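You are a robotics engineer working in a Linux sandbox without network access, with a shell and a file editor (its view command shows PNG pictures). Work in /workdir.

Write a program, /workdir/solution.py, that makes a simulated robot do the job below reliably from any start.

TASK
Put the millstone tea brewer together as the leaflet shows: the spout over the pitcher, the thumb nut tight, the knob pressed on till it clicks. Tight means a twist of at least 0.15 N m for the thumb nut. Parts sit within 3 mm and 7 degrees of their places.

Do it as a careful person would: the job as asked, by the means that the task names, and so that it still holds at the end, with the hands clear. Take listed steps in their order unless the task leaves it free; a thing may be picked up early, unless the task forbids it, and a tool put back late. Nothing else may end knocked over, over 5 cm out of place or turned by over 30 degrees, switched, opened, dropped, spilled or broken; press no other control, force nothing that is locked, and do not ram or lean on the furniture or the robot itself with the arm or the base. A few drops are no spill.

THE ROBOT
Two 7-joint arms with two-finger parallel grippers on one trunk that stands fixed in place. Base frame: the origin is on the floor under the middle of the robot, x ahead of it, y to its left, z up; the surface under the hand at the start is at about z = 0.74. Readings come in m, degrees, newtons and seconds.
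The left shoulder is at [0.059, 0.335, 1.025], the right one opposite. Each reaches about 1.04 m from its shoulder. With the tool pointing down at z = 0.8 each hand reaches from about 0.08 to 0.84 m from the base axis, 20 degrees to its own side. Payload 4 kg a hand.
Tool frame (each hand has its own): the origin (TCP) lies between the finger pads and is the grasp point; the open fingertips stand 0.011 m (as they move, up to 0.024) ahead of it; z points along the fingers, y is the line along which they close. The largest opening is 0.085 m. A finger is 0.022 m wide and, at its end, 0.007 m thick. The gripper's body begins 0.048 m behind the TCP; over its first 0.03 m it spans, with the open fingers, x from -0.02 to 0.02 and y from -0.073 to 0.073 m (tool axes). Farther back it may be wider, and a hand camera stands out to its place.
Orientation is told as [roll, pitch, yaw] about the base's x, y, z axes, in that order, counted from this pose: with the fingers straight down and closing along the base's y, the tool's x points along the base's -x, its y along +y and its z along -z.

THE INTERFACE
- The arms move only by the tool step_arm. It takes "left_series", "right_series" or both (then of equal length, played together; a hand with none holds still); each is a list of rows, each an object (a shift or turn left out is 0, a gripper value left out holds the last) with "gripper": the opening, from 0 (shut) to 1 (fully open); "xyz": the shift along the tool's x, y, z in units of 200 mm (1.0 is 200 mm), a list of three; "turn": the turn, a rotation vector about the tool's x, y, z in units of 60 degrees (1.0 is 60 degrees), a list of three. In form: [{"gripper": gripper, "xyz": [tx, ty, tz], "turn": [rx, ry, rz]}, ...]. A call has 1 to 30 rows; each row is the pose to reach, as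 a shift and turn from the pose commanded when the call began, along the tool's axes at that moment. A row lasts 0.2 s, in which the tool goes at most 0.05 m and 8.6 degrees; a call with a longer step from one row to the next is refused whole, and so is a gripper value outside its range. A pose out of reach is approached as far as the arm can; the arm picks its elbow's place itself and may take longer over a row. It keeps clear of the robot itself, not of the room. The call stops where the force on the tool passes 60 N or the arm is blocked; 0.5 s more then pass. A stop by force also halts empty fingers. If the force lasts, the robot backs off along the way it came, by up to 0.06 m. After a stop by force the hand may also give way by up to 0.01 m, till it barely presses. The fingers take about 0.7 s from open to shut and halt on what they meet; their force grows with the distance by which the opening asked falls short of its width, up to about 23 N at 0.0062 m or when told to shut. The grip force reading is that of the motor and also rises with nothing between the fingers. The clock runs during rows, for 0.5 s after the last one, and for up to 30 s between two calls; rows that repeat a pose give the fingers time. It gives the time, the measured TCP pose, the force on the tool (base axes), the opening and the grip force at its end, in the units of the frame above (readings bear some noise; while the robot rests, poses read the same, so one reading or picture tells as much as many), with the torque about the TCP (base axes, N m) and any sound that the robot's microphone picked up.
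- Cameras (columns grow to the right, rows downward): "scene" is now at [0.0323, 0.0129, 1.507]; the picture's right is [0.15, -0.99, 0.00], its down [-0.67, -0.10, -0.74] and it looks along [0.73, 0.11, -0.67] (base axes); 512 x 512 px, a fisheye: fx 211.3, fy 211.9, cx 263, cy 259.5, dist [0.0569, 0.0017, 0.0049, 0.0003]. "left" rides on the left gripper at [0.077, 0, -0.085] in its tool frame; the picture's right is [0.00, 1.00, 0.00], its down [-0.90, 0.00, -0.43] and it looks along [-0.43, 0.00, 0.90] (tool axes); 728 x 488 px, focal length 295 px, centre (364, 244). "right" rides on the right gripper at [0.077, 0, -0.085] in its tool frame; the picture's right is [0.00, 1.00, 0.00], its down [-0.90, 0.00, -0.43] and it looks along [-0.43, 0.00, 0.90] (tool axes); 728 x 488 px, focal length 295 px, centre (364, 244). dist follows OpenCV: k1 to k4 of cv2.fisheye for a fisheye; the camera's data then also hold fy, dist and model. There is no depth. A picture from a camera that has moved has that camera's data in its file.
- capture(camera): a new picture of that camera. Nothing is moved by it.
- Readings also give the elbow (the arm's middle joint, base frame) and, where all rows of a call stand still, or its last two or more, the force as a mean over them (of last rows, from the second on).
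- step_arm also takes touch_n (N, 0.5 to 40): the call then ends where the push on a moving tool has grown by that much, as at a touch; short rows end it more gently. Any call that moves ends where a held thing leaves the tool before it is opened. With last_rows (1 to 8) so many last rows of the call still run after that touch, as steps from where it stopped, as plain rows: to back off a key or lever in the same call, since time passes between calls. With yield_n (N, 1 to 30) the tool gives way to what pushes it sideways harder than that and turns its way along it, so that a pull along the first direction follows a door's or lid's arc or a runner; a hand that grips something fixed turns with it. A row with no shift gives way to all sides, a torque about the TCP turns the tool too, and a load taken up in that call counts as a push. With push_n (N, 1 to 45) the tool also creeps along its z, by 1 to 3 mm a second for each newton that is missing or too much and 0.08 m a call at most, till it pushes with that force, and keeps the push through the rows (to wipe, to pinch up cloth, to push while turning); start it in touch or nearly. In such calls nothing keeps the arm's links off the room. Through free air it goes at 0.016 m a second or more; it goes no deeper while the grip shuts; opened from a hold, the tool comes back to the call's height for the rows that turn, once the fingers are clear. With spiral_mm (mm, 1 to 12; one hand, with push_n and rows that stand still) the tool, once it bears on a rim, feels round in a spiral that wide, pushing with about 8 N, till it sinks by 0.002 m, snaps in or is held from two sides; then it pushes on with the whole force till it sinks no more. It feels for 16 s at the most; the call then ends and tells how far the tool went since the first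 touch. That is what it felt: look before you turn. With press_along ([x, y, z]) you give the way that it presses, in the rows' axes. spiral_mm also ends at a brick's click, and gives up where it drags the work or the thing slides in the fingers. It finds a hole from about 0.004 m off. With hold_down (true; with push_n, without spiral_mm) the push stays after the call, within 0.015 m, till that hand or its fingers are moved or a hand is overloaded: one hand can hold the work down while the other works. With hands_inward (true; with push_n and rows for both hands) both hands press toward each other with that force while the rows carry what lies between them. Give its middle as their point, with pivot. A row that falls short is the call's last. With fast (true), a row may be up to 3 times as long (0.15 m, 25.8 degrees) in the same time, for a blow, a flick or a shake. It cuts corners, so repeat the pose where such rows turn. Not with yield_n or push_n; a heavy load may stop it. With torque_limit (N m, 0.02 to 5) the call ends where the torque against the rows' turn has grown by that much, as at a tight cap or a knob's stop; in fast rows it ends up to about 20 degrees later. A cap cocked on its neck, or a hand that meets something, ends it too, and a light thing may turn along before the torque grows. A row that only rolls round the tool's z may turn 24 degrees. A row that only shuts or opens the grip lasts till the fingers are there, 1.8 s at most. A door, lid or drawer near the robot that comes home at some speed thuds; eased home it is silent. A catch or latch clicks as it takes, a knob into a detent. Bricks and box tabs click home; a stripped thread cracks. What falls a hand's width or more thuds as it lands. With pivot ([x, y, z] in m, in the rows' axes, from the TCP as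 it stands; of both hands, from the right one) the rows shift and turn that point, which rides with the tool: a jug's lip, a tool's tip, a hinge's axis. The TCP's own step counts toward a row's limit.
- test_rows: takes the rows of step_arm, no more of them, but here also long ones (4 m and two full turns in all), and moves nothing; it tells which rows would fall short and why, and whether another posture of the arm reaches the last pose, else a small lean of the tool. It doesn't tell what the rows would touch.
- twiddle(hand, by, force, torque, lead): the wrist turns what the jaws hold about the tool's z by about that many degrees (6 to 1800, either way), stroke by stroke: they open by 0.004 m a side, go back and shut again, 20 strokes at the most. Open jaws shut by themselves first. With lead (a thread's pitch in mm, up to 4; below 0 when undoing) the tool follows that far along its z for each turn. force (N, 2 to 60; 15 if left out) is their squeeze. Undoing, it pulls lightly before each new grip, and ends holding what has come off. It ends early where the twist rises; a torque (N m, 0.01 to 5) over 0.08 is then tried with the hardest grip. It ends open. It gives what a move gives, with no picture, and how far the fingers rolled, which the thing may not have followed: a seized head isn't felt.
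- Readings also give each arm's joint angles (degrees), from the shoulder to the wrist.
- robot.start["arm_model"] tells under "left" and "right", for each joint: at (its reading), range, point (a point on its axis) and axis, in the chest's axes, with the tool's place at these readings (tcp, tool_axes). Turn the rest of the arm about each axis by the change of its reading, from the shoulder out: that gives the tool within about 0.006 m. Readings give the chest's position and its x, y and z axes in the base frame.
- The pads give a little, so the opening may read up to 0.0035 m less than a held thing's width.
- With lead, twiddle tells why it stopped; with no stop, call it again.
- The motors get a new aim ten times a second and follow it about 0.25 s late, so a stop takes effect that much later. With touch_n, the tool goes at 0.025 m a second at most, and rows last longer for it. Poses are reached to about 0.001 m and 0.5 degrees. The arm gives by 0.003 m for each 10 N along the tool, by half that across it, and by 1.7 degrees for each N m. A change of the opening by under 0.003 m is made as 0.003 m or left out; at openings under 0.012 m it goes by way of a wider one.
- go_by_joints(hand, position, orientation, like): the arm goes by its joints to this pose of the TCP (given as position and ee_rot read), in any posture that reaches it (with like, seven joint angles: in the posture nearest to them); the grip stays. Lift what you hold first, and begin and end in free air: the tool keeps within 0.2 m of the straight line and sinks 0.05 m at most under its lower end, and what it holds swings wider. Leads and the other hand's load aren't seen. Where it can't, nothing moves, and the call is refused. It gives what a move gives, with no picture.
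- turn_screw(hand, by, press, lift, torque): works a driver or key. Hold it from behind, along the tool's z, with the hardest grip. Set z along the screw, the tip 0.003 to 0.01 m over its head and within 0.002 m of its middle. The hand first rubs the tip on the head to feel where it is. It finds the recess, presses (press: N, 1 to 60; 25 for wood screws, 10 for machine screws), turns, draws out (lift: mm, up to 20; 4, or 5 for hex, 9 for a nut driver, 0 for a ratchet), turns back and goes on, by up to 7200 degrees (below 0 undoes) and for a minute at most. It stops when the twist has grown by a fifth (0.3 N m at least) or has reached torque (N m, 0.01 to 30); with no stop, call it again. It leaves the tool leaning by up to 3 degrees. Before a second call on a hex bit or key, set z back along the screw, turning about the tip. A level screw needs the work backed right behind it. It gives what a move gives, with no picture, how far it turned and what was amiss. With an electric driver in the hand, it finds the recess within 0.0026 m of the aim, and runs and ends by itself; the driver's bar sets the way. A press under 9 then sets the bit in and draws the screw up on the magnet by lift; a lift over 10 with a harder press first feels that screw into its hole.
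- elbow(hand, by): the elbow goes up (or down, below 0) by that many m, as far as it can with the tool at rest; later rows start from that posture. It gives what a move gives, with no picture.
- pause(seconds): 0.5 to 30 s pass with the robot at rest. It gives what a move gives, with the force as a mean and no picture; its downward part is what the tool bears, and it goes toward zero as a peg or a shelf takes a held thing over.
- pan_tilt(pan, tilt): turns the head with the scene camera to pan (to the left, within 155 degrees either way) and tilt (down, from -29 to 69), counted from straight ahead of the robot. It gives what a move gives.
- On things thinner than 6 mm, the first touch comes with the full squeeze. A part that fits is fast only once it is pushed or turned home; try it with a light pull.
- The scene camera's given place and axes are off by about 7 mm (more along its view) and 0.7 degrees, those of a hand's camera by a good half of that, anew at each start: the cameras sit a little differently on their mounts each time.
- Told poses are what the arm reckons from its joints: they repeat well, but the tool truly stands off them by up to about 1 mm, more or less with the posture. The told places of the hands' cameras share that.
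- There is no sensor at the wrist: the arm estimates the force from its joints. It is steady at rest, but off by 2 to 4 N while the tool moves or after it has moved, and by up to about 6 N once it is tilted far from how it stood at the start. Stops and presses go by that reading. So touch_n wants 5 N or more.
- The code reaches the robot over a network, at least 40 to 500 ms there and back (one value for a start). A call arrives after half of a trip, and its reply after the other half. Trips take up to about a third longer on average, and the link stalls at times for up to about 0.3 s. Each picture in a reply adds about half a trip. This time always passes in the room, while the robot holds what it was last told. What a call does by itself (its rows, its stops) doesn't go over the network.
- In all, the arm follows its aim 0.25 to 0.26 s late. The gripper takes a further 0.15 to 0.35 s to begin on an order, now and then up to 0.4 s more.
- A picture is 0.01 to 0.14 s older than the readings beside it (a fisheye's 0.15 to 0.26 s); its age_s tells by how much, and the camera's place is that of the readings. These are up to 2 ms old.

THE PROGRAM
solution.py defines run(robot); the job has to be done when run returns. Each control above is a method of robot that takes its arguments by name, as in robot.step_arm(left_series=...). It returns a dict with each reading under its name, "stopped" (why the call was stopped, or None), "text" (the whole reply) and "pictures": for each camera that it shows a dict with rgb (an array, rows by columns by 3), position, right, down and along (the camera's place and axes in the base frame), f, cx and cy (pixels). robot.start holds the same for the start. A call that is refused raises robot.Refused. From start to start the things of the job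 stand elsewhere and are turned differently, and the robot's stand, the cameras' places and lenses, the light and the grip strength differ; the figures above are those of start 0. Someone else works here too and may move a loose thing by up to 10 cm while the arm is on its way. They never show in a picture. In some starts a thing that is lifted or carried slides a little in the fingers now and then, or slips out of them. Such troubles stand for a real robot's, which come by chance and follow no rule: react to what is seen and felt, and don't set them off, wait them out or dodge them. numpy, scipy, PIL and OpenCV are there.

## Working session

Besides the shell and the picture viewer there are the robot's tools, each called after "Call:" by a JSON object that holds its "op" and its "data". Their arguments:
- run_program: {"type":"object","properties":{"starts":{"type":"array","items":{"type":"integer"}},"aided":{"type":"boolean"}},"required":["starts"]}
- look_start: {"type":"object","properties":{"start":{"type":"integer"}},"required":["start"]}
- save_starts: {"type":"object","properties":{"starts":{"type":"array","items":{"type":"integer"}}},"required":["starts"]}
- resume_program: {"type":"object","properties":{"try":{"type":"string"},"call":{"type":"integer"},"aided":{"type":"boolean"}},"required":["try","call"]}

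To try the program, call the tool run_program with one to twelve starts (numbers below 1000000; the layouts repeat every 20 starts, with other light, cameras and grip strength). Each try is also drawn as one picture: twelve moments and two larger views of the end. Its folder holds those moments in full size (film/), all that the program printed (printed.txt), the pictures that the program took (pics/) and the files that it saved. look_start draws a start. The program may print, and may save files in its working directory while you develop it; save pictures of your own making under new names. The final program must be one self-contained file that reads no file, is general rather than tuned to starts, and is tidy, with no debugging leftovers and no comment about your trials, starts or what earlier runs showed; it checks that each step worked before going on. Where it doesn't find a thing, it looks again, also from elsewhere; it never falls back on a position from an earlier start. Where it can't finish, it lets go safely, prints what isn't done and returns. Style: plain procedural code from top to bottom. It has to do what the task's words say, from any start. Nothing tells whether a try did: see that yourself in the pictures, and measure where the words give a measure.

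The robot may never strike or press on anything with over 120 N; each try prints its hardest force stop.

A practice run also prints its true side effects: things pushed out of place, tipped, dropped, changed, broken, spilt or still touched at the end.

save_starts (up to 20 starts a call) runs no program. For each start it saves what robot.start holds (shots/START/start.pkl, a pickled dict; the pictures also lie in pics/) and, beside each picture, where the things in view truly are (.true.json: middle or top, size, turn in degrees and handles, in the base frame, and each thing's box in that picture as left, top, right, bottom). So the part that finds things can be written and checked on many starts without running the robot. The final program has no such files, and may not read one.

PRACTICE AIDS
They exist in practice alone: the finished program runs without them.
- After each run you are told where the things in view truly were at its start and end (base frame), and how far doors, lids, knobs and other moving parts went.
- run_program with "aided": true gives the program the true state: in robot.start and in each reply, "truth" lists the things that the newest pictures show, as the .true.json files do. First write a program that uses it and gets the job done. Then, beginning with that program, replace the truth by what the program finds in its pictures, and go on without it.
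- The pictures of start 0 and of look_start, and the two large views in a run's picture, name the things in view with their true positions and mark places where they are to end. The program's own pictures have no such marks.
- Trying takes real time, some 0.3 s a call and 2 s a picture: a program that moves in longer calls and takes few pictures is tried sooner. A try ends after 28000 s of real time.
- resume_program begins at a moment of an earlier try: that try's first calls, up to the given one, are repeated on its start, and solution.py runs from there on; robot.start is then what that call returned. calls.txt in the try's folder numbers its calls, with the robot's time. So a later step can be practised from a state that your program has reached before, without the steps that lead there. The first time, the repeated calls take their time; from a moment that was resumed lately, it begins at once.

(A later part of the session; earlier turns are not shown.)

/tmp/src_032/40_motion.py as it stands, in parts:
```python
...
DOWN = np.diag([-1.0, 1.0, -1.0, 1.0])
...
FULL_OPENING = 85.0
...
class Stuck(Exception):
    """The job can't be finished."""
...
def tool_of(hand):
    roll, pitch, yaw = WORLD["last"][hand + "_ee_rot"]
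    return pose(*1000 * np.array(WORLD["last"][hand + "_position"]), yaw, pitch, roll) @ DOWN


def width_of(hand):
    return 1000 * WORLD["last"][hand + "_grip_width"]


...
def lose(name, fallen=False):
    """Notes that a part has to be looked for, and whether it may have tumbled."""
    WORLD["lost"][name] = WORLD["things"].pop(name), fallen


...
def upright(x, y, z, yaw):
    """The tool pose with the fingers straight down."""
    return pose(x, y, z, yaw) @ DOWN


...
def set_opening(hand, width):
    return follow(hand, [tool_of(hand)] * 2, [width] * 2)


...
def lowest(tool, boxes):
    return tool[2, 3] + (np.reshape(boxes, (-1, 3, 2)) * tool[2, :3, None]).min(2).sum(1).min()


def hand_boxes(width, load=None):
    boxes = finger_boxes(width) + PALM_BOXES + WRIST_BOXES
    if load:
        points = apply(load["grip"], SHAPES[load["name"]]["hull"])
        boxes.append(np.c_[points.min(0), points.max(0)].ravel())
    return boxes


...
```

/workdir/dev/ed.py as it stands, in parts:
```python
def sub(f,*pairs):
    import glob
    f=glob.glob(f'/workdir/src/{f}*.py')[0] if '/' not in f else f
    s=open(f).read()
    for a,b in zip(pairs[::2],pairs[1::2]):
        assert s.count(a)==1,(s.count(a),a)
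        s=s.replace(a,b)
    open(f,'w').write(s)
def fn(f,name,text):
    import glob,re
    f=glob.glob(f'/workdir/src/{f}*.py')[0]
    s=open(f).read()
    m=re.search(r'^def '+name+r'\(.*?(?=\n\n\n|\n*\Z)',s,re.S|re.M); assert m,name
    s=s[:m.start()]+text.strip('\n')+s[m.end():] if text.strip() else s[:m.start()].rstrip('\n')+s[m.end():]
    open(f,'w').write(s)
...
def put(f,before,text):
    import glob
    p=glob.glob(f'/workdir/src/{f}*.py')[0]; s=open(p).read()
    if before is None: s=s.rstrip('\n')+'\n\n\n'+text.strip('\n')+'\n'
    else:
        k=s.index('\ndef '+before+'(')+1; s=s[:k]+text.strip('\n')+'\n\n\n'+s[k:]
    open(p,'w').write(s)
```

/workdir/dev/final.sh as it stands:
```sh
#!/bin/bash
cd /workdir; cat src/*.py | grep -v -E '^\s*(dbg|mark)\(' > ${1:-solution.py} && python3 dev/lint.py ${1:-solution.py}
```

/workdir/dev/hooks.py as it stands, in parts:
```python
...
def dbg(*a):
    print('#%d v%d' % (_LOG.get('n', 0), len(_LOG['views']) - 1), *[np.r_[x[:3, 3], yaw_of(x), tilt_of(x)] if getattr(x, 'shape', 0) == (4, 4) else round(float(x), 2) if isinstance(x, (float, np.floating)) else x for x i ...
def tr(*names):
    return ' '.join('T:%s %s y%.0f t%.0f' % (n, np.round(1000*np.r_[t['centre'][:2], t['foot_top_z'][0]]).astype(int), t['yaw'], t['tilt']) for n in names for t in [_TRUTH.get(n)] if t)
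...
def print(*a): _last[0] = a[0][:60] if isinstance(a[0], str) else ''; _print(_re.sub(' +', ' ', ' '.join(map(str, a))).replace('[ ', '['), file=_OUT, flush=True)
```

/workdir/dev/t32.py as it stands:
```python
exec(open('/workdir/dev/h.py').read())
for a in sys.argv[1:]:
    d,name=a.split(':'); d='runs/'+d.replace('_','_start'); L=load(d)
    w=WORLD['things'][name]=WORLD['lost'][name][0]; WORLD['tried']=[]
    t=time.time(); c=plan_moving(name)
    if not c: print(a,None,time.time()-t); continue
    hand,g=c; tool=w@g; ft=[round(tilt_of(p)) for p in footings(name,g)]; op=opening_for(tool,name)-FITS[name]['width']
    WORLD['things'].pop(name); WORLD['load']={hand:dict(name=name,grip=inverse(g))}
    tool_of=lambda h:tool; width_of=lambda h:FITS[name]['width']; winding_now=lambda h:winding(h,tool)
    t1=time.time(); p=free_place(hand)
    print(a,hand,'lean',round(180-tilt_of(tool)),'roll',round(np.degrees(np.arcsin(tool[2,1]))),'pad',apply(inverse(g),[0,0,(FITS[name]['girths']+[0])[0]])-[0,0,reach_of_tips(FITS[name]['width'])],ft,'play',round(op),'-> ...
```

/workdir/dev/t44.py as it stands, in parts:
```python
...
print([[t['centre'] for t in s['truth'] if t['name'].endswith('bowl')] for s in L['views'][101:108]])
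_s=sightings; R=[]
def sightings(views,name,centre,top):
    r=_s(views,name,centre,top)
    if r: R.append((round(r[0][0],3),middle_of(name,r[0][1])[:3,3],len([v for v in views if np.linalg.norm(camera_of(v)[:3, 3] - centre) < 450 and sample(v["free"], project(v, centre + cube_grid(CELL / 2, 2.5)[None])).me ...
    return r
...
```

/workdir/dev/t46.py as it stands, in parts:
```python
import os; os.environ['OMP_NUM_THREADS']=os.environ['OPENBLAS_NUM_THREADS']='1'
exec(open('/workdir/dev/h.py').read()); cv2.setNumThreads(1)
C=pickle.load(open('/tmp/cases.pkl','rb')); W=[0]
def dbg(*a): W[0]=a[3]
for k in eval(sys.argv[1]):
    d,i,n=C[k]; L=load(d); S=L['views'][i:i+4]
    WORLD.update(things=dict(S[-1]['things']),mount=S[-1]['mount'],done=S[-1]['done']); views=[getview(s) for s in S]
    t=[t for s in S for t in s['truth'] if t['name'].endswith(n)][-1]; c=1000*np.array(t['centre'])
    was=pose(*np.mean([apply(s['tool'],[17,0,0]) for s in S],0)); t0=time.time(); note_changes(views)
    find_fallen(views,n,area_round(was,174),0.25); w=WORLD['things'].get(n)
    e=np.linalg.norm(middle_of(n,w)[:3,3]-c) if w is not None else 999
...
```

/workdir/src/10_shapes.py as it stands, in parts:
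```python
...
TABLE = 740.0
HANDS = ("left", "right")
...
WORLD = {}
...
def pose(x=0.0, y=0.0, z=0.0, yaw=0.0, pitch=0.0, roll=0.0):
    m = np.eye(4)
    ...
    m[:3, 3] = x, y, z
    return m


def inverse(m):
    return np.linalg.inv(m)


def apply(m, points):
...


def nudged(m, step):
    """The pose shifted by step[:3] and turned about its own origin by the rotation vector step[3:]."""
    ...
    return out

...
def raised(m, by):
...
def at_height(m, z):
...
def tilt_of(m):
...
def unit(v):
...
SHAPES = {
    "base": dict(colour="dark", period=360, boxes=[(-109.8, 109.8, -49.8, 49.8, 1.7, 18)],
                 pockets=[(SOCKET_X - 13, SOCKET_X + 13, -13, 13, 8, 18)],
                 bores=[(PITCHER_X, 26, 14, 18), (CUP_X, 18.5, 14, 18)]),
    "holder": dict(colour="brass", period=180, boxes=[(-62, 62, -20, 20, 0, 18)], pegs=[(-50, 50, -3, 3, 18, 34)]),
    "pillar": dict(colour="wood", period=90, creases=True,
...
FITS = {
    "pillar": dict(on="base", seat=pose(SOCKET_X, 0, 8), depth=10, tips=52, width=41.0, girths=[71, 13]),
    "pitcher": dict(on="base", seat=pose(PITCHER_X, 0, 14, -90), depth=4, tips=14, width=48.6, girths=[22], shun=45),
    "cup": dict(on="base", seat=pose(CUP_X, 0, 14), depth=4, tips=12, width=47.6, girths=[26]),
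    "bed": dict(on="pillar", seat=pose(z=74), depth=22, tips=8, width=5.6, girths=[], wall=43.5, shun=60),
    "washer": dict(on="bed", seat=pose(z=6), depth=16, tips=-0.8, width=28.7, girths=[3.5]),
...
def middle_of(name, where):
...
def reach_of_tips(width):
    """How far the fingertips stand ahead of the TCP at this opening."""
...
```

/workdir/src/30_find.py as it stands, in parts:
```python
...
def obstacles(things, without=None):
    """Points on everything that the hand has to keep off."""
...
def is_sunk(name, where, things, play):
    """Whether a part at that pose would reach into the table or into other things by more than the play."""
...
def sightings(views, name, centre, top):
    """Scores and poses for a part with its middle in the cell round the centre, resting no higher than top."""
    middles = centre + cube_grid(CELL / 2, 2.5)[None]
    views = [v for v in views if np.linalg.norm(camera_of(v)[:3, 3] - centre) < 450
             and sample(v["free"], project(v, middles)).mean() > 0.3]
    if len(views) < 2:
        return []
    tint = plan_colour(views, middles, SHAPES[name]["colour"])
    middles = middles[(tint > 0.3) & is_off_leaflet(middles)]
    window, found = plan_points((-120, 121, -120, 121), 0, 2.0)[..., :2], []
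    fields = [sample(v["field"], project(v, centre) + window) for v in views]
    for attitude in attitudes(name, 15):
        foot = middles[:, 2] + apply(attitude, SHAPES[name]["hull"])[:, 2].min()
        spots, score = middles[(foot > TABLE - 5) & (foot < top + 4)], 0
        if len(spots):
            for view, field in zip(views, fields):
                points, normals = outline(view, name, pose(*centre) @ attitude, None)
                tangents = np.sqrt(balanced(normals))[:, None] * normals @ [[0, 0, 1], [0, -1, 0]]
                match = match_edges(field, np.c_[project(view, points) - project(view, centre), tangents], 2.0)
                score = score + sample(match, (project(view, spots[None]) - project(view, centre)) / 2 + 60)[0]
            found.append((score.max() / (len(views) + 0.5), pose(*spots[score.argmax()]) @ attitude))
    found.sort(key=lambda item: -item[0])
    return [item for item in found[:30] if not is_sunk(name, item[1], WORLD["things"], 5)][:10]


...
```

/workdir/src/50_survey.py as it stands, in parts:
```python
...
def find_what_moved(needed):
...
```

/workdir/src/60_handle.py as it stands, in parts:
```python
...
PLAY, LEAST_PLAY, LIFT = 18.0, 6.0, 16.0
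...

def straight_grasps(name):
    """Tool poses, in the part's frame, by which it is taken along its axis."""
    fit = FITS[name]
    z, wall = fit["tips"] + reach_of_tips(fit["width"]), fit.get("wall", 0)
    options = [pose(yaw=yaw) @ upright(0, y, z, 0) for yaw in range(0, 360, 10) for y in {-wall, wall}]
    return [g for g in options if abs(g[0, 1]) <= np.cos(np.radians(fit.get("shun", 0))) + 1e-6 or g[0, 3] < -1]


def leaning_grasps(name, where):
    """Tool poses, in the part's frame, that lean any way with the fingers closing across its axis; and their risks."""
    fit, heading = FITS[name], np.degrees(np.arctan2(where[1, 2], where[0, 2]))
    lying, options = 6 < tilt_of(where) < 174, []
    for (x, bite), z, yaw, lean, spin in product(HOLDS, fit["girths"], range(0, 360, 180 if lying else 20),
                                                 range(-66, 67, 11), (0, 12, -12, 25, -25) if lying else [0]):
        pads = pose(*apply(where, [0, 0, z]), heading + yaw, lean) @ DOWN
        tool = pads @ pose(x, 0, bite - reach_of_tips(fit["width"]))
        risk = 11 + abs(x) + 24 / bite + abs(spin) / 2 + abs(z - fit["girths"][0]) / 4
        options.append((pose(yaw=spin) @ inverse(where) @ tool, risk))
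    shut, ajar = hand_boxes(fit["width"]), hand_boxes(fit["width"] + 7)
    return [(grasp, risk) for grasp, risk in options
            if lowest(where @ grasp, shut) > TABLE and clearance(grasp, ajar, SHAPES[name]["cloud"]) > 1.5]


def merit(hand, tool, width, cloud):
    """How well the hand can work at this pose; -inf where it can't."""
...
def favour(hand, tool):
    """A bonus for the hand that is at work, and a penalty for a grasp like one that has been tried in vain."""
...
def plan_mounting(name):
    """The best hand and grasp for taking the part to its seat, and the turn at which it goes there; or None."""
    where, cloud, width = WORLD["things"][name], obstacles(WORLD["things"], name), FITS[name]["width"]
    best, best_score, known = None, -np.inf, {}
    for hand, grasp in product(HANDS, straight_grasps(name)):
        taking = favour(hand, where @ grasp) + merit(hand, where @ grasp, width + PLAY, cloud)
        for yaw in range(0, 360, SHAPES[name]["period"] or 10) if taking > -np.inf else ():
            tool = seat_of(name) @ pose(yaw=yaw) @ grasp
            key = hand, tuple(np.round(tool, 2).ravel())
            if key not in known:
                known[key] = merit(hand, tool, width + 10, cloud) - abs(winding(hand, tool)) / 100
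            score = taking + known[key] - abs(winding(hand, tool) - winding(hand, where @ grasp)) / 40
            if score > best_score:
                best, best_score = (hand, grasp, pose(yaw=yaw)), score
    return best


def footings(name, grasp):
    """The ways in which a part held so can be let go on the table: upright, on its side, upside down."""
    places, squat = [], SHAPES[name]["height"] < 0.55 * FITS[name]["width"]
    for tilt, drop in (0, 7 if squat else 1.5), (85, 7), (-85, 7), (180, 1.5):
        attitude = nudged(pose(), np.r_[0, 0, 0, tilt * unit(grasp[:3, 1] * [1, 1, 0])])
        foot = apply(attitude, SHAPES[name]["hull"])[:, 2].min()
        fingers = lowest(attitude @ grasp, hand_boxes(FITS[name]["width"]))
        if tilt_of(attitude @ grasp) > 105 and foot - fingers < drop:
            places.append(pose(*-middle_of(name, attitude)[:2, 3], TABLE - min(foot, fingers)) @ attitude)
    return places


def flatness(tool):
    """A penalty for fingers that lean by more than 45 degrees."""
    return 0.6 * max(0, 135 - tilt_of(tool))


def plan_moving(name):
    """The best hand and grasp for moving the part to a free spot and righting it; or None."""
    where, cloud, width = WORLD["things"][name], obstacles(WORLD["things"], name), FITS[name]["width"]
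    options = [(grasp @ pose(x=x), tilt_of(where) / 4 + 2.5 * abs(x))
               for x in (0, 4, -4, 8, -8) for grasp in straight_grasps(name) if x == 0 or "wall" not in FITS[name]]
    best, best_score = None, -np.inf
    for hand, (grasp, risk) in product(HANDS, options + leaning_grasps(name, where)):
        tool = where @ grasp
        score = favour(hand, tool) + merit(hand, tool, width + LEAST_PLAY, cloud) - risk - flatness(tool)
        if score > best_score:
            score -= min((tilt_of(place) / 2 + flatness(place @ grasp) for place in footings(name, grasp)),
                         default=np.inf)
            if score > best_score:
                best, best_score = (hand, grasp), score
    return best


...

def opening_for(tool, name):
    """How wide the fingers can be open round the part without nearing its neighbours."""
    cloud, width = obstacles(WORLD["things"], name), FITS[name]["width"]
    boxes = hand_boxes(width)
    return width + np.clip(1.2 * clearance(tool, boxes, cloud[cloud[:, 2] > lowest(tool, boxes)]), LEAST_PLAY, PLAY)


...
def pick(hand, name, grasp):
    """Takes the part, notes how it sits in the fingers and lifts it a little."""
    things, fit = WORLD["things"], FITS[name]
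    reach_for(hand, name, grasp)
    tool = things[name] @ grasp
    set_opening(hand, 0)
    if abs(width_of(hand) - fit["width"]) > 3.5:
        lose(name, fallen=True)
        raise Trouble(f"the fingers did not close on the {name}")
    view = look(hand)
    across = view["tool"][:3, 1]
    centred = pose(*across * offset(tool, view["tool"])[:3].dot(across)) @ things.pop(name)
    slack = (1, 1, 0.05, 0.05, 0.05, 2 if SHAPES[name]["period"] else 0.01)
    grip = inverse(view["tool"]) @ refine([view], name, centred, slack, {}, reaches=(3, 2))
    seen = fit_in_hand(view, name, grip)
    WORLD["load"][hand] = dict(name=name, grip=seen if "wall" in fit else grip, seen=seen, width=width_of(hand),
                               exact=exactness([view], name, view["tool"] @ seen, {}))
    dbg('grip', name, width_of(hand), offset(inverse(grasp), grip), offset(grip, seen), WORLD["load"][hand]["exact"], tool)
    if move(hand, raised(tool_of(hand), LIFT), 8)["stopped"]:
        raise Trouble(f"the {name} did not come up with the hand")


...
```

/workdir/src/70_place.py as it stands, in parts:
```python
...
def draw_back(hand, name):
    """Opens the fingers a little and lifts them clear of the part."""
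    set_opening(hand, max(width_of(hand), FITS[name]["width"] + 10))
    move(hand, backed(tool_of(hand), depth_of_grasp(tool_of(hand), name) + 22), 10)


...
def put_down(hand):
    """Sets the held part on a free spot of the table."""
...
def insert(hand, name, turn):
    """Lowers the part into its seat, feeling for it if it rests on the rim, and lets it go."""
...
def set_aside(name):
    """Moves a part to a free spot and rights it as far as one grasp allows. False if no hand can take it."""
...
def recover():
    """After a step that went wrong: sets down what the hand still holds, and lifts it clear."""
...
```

View /workdir/runs/033_start118/film.png

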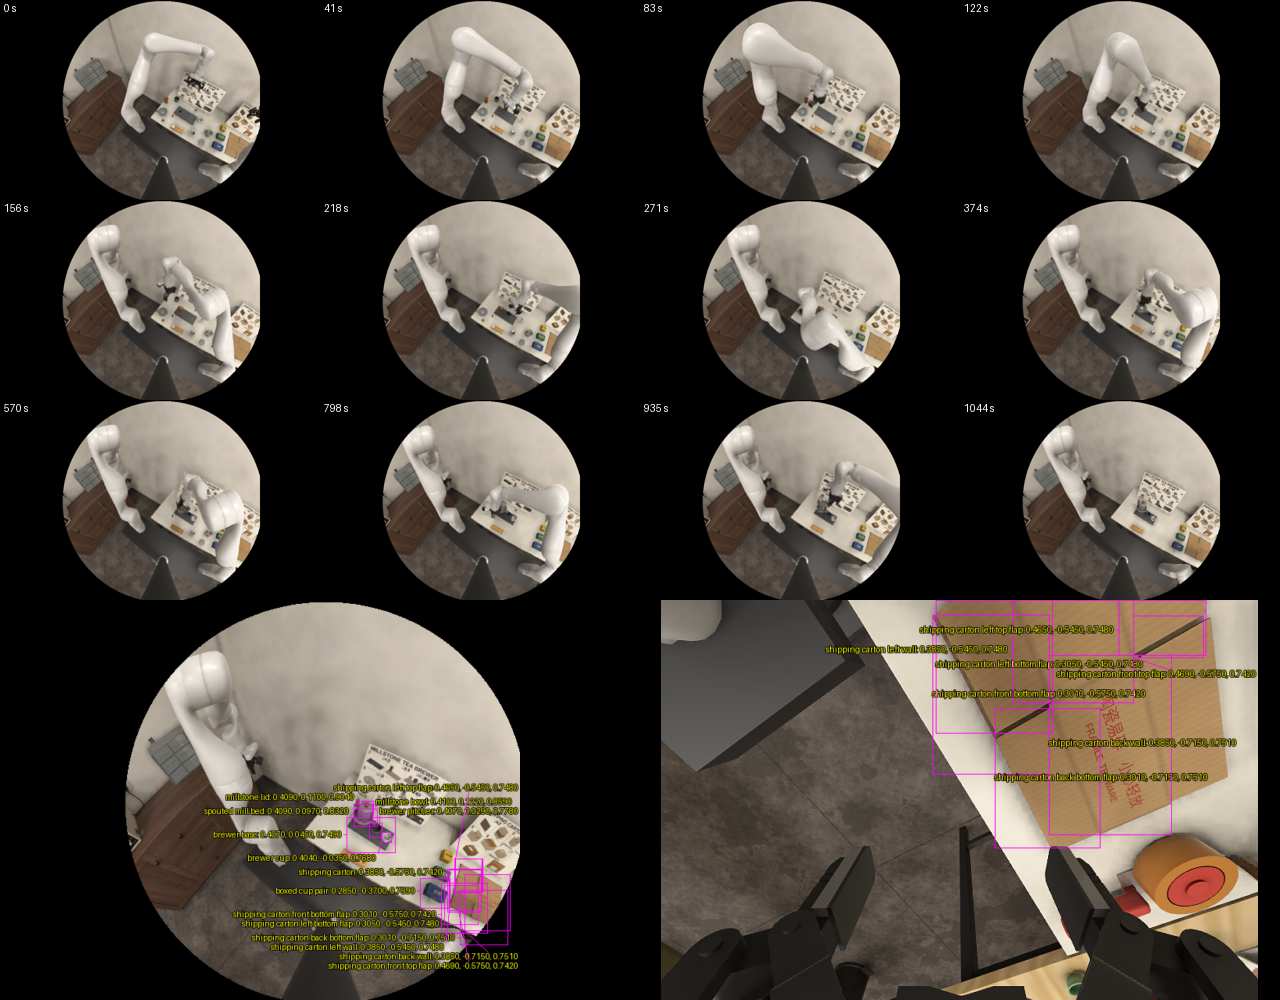

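```bash
cd /workdir && grep -B6 -A4 "spiral_mm" runs/033_start11[38]/dbg.txt | cut -d/ -f3- | cut -c8-330; grep -c spiral_mm runs/033*/dbg.txt | tr '\n' ' ' | sed 's/runs.033_start//g; s/.dbg.txt//g'
```

```text
-#49 v10 relocate pillar [505.4 313.8 740. 17.2 0. ] 0.71 [-0.1 0.1 -0.1] 
-#55 v11 grip pillar 40.9 [0.6 -0.3 0.5 -0. -0.1 -0. ] [0. 0.2 -0.1 -0.2 -0. 0.7] 0.6 [505.4 313.8 814.3 37.2 180. ]
-#64 v13 check pillar 40.9 [-0.2 0.3 -0.3 -0.1 0.1 -1.2] 2.12 0.36 0.55 
-#64 v13 relocate base [406. 98.5 740.1 -87.5 0. ] 0.91 [0.1 0.1 -0. ] 
- #68 step_arm {'touch_n': 6} [0.4041, 0.1622, 0.8314] [-0.8, 1.5, 2.3] [-0.22, -0.05, 0.27] 0.0409 stopped in row 4 (left hand): touch
-#68 v13 down [0.6 -0.4 8.9 0. -0. -0.3]
: #69 step_arm {'push_n': 7, 'spiral_mm': 2.5} [0.4041, 0.1625, 0.8226] [-0.6, 0.6, 2.3] [-0.17, -0.19, 0.23] 0.0409 the left tool went since the first touch: [0.0001, 0.0002, -0.0085] | stopped in row 3 (left hand): it sank and bears again, or is held from two sides; the commanded pose is now the measured one
-#69 v13 spiral [0.5 -0.1 0.1 0.1 0.1 -0.2]
-#71 v14 check pillar 40.9 [0.3 0.2 0.2 0. 0.1 1.2] 2.13 0.41 0.52 
-#79 v16 askew [0. 0. -0. -0. -0. -1.4] 0.6 0.6
-#79 v16 inspect pillar [0.1 -0.3 0.3 -0.1 0. 0.2] 0.72 

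-#162 v34 relocate bed [285.8 300.1 740.2 0.1 0. ] 0.72 [-0.1 0.4 -0.3] 
-#168 v35 grip bed 5.9 [0.2 0.4 0.5 0.2 -0.3 0.7] [0.3 0.1 -0.2 0.2 0.3 0.2] 0.46 [307.6 262.5 772.6 -149.9 180. ]
-#177 v37 check bed 5.9 [0.1 0. 0.2 0.2 -1. -0.2] 2.39 0.38 0.57 
-#177 v37 relocate pillar [403.4 162.7 748. -89.8 0. ] 0.73 [0.1 0.4 -2.1] 
- #181 step_arm {'touch_n': 6} [0.3674, 0.1403, 0.8603] [0.4, -0.2, -1.7] [-0.16, 0.06, 0.02] 0.0059 stopped in row 9 (left hand): touch
-#181 v37 down [0.4 -0. 5.2 -0.2 -0.4 0.1]
: #182 step_arm {'push_n': 7, 'spiral_mm': 2.5} [0.3661, 0.1372, 0.8543] [2.5, -0.2, 5.1] [-0.15, 0.04, 0.07] 0.0059 the left tool went since the first touch: [-0.0012, -0.0024, -0.0049]
-#182 v37 spiral [-1.5 -1. -0.1 0.7 -1. 2.6]
-#184 v38 check bed 5.9 [-0.1 -0.4 -0.6 1. 0.4 0.2] 3.29 0.38 0.56 
-#192 v40 askew [-0. 0. 0. 0. 0.1 -0. ] 0.68 0.67
-#192 v40 inspect bed [-0.4 -0.3 0.3 0.6 0.5 2.5] 0.82 

-#50 v10 relocate pillar [430.2 290.5 740. 44.9 0. ] 0.79 [0.2 -0. -2.4] 
-#56 v11 grip pillar 40.3 [0.3 -0.2 0.3 0.2 -0.1 0.3] [0.2 -0.8 -0.5 0.6 -0.1 -1. ] 0.62 [430.2 290.5 814.3 -175.1 180. ]
-#65 v13 check pillar 40.3 [-0.1 0. 0.1 -0. 0.1 2.8] 2.86 0.54 0.57 
-#65 v13 relocate base [407.2 45.2 740. -92.4 0. ] 0.87 [0.1 0.2 -0. ] 
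- #69 step_arm {'touch_n': 6} [0.4092, 0.1095, 0.8315] [0.6, -0.4, 0.6] [0.03, 0.14, 0.05] 0.0403 stopped in row 4 (left hand): touch
-#69 v13 down [-0.4 0. 8.8 -0.1 -0.1 -0.1]
: #70 step_arm {'push_n': 7, 'spiral_mm': 2.5} [0.4081, 0.1112, 0.8229] [0.2, -1.1, 0.2] [0.19, -0.04, 0.06] 0.0403 the left tool went since the first touch: [-0.0015, 0.0017, -0.0083] | stopped in row 3 (left hand): it sank and bears again, or is held from two sides; the commanded pose is now the measured one
-#70 v13 spiral [-1.8 1. 0.2 -0.7 0.1 -1.8]
-#72 v14 check pillar 40.3 [2.2 0.1 -0.1 0.2 1.4 -2. ] 4.01 0.33 0.57 
-#80 v16 askew [-0. -0. 0. -0. 0. -0.2] 0.68 0.68
-#80 v16 inspect pillar [0.1 0.2 0.2 0.1 -0. 0.8] 0.77 
112:1 113:2 114:1 115:2 116:0 117:0 118:1 119:0 120:1 121:1 122:0 123:0 
```

```bash
cd /workdir && pkill -f t46.py; cat /tmp/a.txt /tmp/b.txt | sort -n > /tmp/reg1.txt; cut -d' ' -f1 /tmp/reg1.txt | head -3; python3 - <<'E'
import sys; sys.path.insert(0,'dev')
from ed import *
sub('30','''    return [item for item in found[:30] if not is_sunk(name, item[1], WORLD["things"], 5)][:10]
''','''    clear = []
    for score, guess in found[:30]:
        lifts = (z for z in (0, 6) if len(clear) < 10 and not is_sunk(name, raised(guess, z), WORLD["things"], 5))
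        clear += [(score, raised(guess, z)) for z in islice(lifts, 1)]
    return clear
''')
s=open('dev/t46.py').read()
if 'TOP' not in s:
    s=s.replace("for k in eval","""_s=sightings; R=[]
def sightings(views,name,centre,top):
    r=_s(views,name,centre,top); R.extend((a,middle_of(name,b)[:3,3],tilt_of(b)) for a,b in r[:1]); return r
for k in eval""")+"""    R.sort(key=lambda r:-r[0]); print('   TOP',[round(float(r[0]),3) for r in R[:4]],[(j,round(float(r[0]),3),(r[1]-c).round(),round(r[2])) for j,r in enumerate(R) if np.linalg.norm(r[1]-c)<20][:1],flush=True); R.clear()
"""
    open('dev/t46.py','w').write(s)
E
python3 dev/t46.py '[70]' & python3 dev/t46.py '[72]'; wait
```

```text
44
46
47
70 032_start21 46 washer BAD e131 t 0 71 w0.28 off1 86s
   TOP [0.184, 0.162, 0.137, 0.135] []
72 032_start22 46 washer ok e1 t 180 0 w0.76 off27 86s
   TOP [0.373, 0.2, 0.158, 0.157] [(0, 0.373, array([-0., -1.,  1.]), 165)]
```

```bash
cd /workdir; ps aux | grep t46 | grep -v grep | wc -l; sed -n '/^def sightings/,/^def settled/p' src/30_find.py | tail -12; dev/final.sh; cp -r src /tmp/src_034; sed -i 's/^    R.sort(key=lambda r:-r\[0\]); print/    R.sort(key=lambda r:-r[0]); e<16 or print/' dev/t46.py; (python3 dev/t46.py 'range(45,-1,-2)' > /tmp/a.txt 2>&1 &) ; (python3 dev/t46.py 'range(42,-1,-2)' > /tmp/b.txt 2>&1 &); grep -v "#.*step_arm" runs/032_start16/dbg.txt | tail -12 | cut -c1-160; grep -v "#.*step_arm" runs/022_start4/dbg.txt | grep "LIES\|fallen" | tail -3 | cut -c1-160
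```

```text
0
                match = match_edges(field, np.c_[project(view, points) - project(view, centre), tangents], 2.0)
                score = score + sample(match, (project(view, spots[None]) - project(view, centre)) / 2 + 60)[0]
            found.append((score.max() / (len(views) + 0.5), pose(*spots[score.argmax()]) @ attitude))
    found.sort(key=lambda item: -item[0])
    clear = []
    for score, guess in found[:30]:
        lifts = (z for z in (0, 6) if len(clear) < 10 and not is_sunk(name, raised(guess, z), WORLD["things"], 5))
        clear += [(score, raised(guess, z)) for z in islice(lifts, 1)]
    return clear


def settled(name, where):
unused set()
1940 lines
no hand can take the knob from where it is; trying again
#934 v200 inspect knob [0.4 0.2 3.9 0.2 0.7 0. ] 0.07 TE [-72.9 -68.6 -172.9] t86 y0
#950 v204 fallen knob [441. 160.5 748.8 90.7 88.8] 0.74 0.5
no hand can take the knob from where it is; trying again
#967 v208 inspect knob [-0.4 0.4 9.2 0. -0.2 -0. ] 0.07 TE [-72. -68.9 -178.2] t86 y0
#983 v212 fallen knob [440.9 160.4 748.6 -62.4 89.4] 0.76 0.51
no hand can take the knob from where it is; trying again
#1000 v216 inspect knob [-0.1 0.2 -0.5 0.1 -0.5 -0. ] 0.08 TE [-72.2 -68.7 -168.5] t86 y-0
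#1016 v220 fallen knob [441.3 160.5 749.1 -61.2 89. ] 0.76 0.5
no hand can take the knob from where it is; trying again
Stopped: the knob could not be placed
Not done: knob
#730 v161 fallen nut [577.1 -233.4 783.9 -132.4 164. ] 0.33 0.23
#747 v165 fallen nut [579.6 -242.6 785.1 22.4 112. ] 0.43 0.27
#763 v169 fallen nut [580. -242.5 782.5 -163.6 109.5] 0.44 0.26
```

```bash
cd /workdir && python3 - <<'E'
import sys; sys.path.insert(0,'dev')
from ed import *
put('60','straight_grasps','''
def is_endwise(grasp):
    return abs(grasp[2, 1]) > 0.7


def span_of(name, grasp):
    """How wide the part is between the pads in this grasp."""
    return SHAPES[name]["height"] if is_endwise(grasp) else FITS[name]["width"]


def heading_of(where):
    """The way in which a part's axis leans."""
    return np.degrees(np.arctan2(where[1, 2], where[0, 2]))
''')
put('60','merit','''
def endwise_grasps(name, where):
    """Tool poses, in the part's frame, that take a lying part by its two ends; and their risks."""
    height, levels = SHAPES[name]["height"], apply(where, SHAPES[name]["hull"])[:, 2]
    if abs(tilt_of(where) - 90) > 12 or height > FULL_OPENING - PLAY:
        return []
    z = max(levels.max() - 18, levels.min() + 1) + reach_of_tips(height)
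    tools = [upright(*middle_of(name, where)[:2, 3], z, heading_of(where) + yaw) for yaw in (90, -90)]
    return [(inverse(where) @ tool @ pose(x=x), 20 + abs(x)) for tool in tools for x in (0, 3.5, -3.5, 7, -7)]
''')
fn('60','footings','''
def footings(name, grasp):
    """The ways in which a part held so can be let go on the table: upright, on its side, upside down."""
    places, squat = [], SHAPES[name]["height"] < 0.55 * FITS[name]["width"]
    if is_endwise(grasp):
        ways = [(DOWN @ inverse(grasp), 7)]
    else:
        ways = [(nudged(pose(), np.r_[0, 0, 0, tilt * unit(grasp[:3, 1] * [1, 1, 0])]), drop)
                for tilt, drop in ((0, 7 if squat else 1.5), (85, 7), (-85, 7), (180, 1.5))]
    for attitude, drop in ways:
        foot = apply(attitude, SHAPES[name]["hull"])[:, 2].min()
        fingers = lowest(attitude @ grasp, hand_boxes(span_of(name, grasp)))
        if tilt_of(attitude @ grasp) > 105 and foot - fingers < drop:
            places.append(pose(*-middle_of(name, attitude)[:2, 3], TABLE - min(foot, fingers)) @ attitude)
    return places
''')
sub('60','''    fit, heading = FITS[name], np.degrees(np.arctan2(where[1, 2], where[0, 2]))
    lying, options = 6 < tilt_of(where) < 174, []
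''','''    fit, heading, lying, options = FITS[name], heading_of(where), 6 < tilt_of(where) < 174, []
''','''    where, cloud, width = WORLD["things"][name], obstacles(WORLD["things"], name), FITS[name]["width"]
    options = [(grasp @''','''    where, cloud = WORLD["things"][name], obstacles(WORLD["things"], name)
    options = [(grasp @''','''options + leaning_grasps(name, where)):
        tool = where @ grasp
        score = favour(hand, tool) + merit(hand, tool, width + LEAST_PLAY, cloud) - risk - flatness(tool)
''','''options + leaning_grasps(name, where) + endwise_grasps(name, where)):
        tool, opening = where @ grasp, span_of(name, grasp) + LEAST_PLAY
        score = favour(hand, tool) + merit(hand, tool, opening, cloud) - risk - flatness(tool)
''','''def opening_for(tool, name):''','''def opening_for(name, grasp):''','''    cloud, width = obstacles(WORLD["things"], name), FITS[name]["width"]
    boxes = hand_boxes(width)
''','''    cloud, width = obstacles(WORLD["things"], name), span_of(name, grasp)
    tool, boxes = WORLD["things"][name] @ grasp, hand_boxes(width)
''','opening_for(tool, name)','opening_for(name, grasp)','''abs(width_of(hand) - fit["width"]) > 3.5''','''abs(width_of(hand) - span_of(name, grasp)) > 3.5''')
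sub('70','''    set_opening(hand, max(width_of(hand), FITS[name]["width"] + 10))
''','''    set_opening(hand, max(width_of(hand), span_of(name, inverse(WORLD["things"][name]) @ tool_of(hand)) + 10))
''')
sub('/workdir/dev/t32.py',"opening_for(tool,name)-FITS[name]['width']","opening_for(name,g)-span_of(name,g)")
E
python3 dev/t32.py 032_16:knob 022_0:bowl 022_1:knob 022_11:handle
cat > dev/end_main.py <<'E'


_survey, _plan_moving, _footings, _free_place = survey, plan_moving, footings, free_place
def survey():
    global plan_moving, footings, free_place
    _survey()
    things = WORLD["things"]
    k = int(WORLD["robot"].start["pictures"]["left"]["rgb"].sum() // 1000) % 3
    for name in (["knob", "handle"], ["handle", "nut"], ["knob", "pitcher"])[k]:
        WORLD.update({"tried": [], "set aside": set()})
        try:
            footings = lambda n, g: [p for p in _footings(n, g) if 80 < tilt_of(p) < 100]
            set_aside(name); footings = _footings
            find_what_moved(name); dbg("LIES", tr(name))
            where, cloud = things[name], obstacles(things, name)
            hand, (grasp, _) = max(product(HANDS, endwise_grasps(name, where)), key=lambda o: merit(o[0], where @ o[1][0], SHAPES[name]["height"] + 10, cloud) - o[1][1] - 3 * abs(o[1][1] - 27) + 5 * (o[0] == WORLD["working"]))
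            pick(hand, name, grasp)
            g = inverse(WORLD["load"][hand]["grip"]); rest = footings(name, g)[0]; rest = pose(yaw=-heading_of(rest)) @ rest
            r = FITS[name]["width"] / 2 + 2.5
            P = [at_height(things["base"], 0) @ pose(x, s * (50 + r), 0, yaw) @ rest for x in range(-80, 81, 20) for s in (1, -1) for yaw in (0, 180)]
            place = max(P, key=lambda p: merit(hand, raised(p @ g, 1), SHAPES[name]["height"] + 12, cloud) + min(25, np.linalg.norm(obstacles({n: w for n, w in things.items() if n != "base"}) - middle_of(name, p)[:3, 3], axis=1).min() - r))
            free_place = lambda h: place
            put_down(hand); free_place = _free_place
        except (Trouble, ValueError) as e:
            print(f"SETUP {e}; trying again"); footings, free_place = _footings, _free_place; recover()
        WORLD["tried"] = []
        for _ in range(5):
            try:
                find_what_moved(name); dbg("LIES", tr(name))
                if tilt_of(things[name]) < 6: break
                c = plan_moving(name); dbg("PLAN again", c and is_endwise(c[1]))
                if not set_aside(name): lose(name, True)
            except Trouble as e:
                print(f"{e}; trying again"); recover()
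    raise Stuck("test over")
E
dev/mk.sh dev/end_main.py; cat dev/mk.sh
```

```text
032_16:knob left lean 0 roll 0 pad [-7.   -3.5  -8.07] [89] play 6 -> [400.  64. 750.] 89 0 3 7
022_0:bowl left lean 22 roll 0 pad [-0. -0. -4.] [85] play 10 -> [392. -56. 770.] 85 2 8 4
022_1:knob left lean 0 roll 0 pad [-0.  0. -4.] [85] play 18 -> [344. 167. 749.] 85 3 2 9
022_11:handle right lean 25 roll 12 pad [ 8.5  0.  -1.5] [0, 85] play 18 -> [360. 280. 740.] 0 66 2 9
#!/bin/bash
cd /workdir; cat src/*.py "$@" dev/hooks.py > solution.py && python3 -c "import ast;ast.parse(open('solution.py').read())"
```

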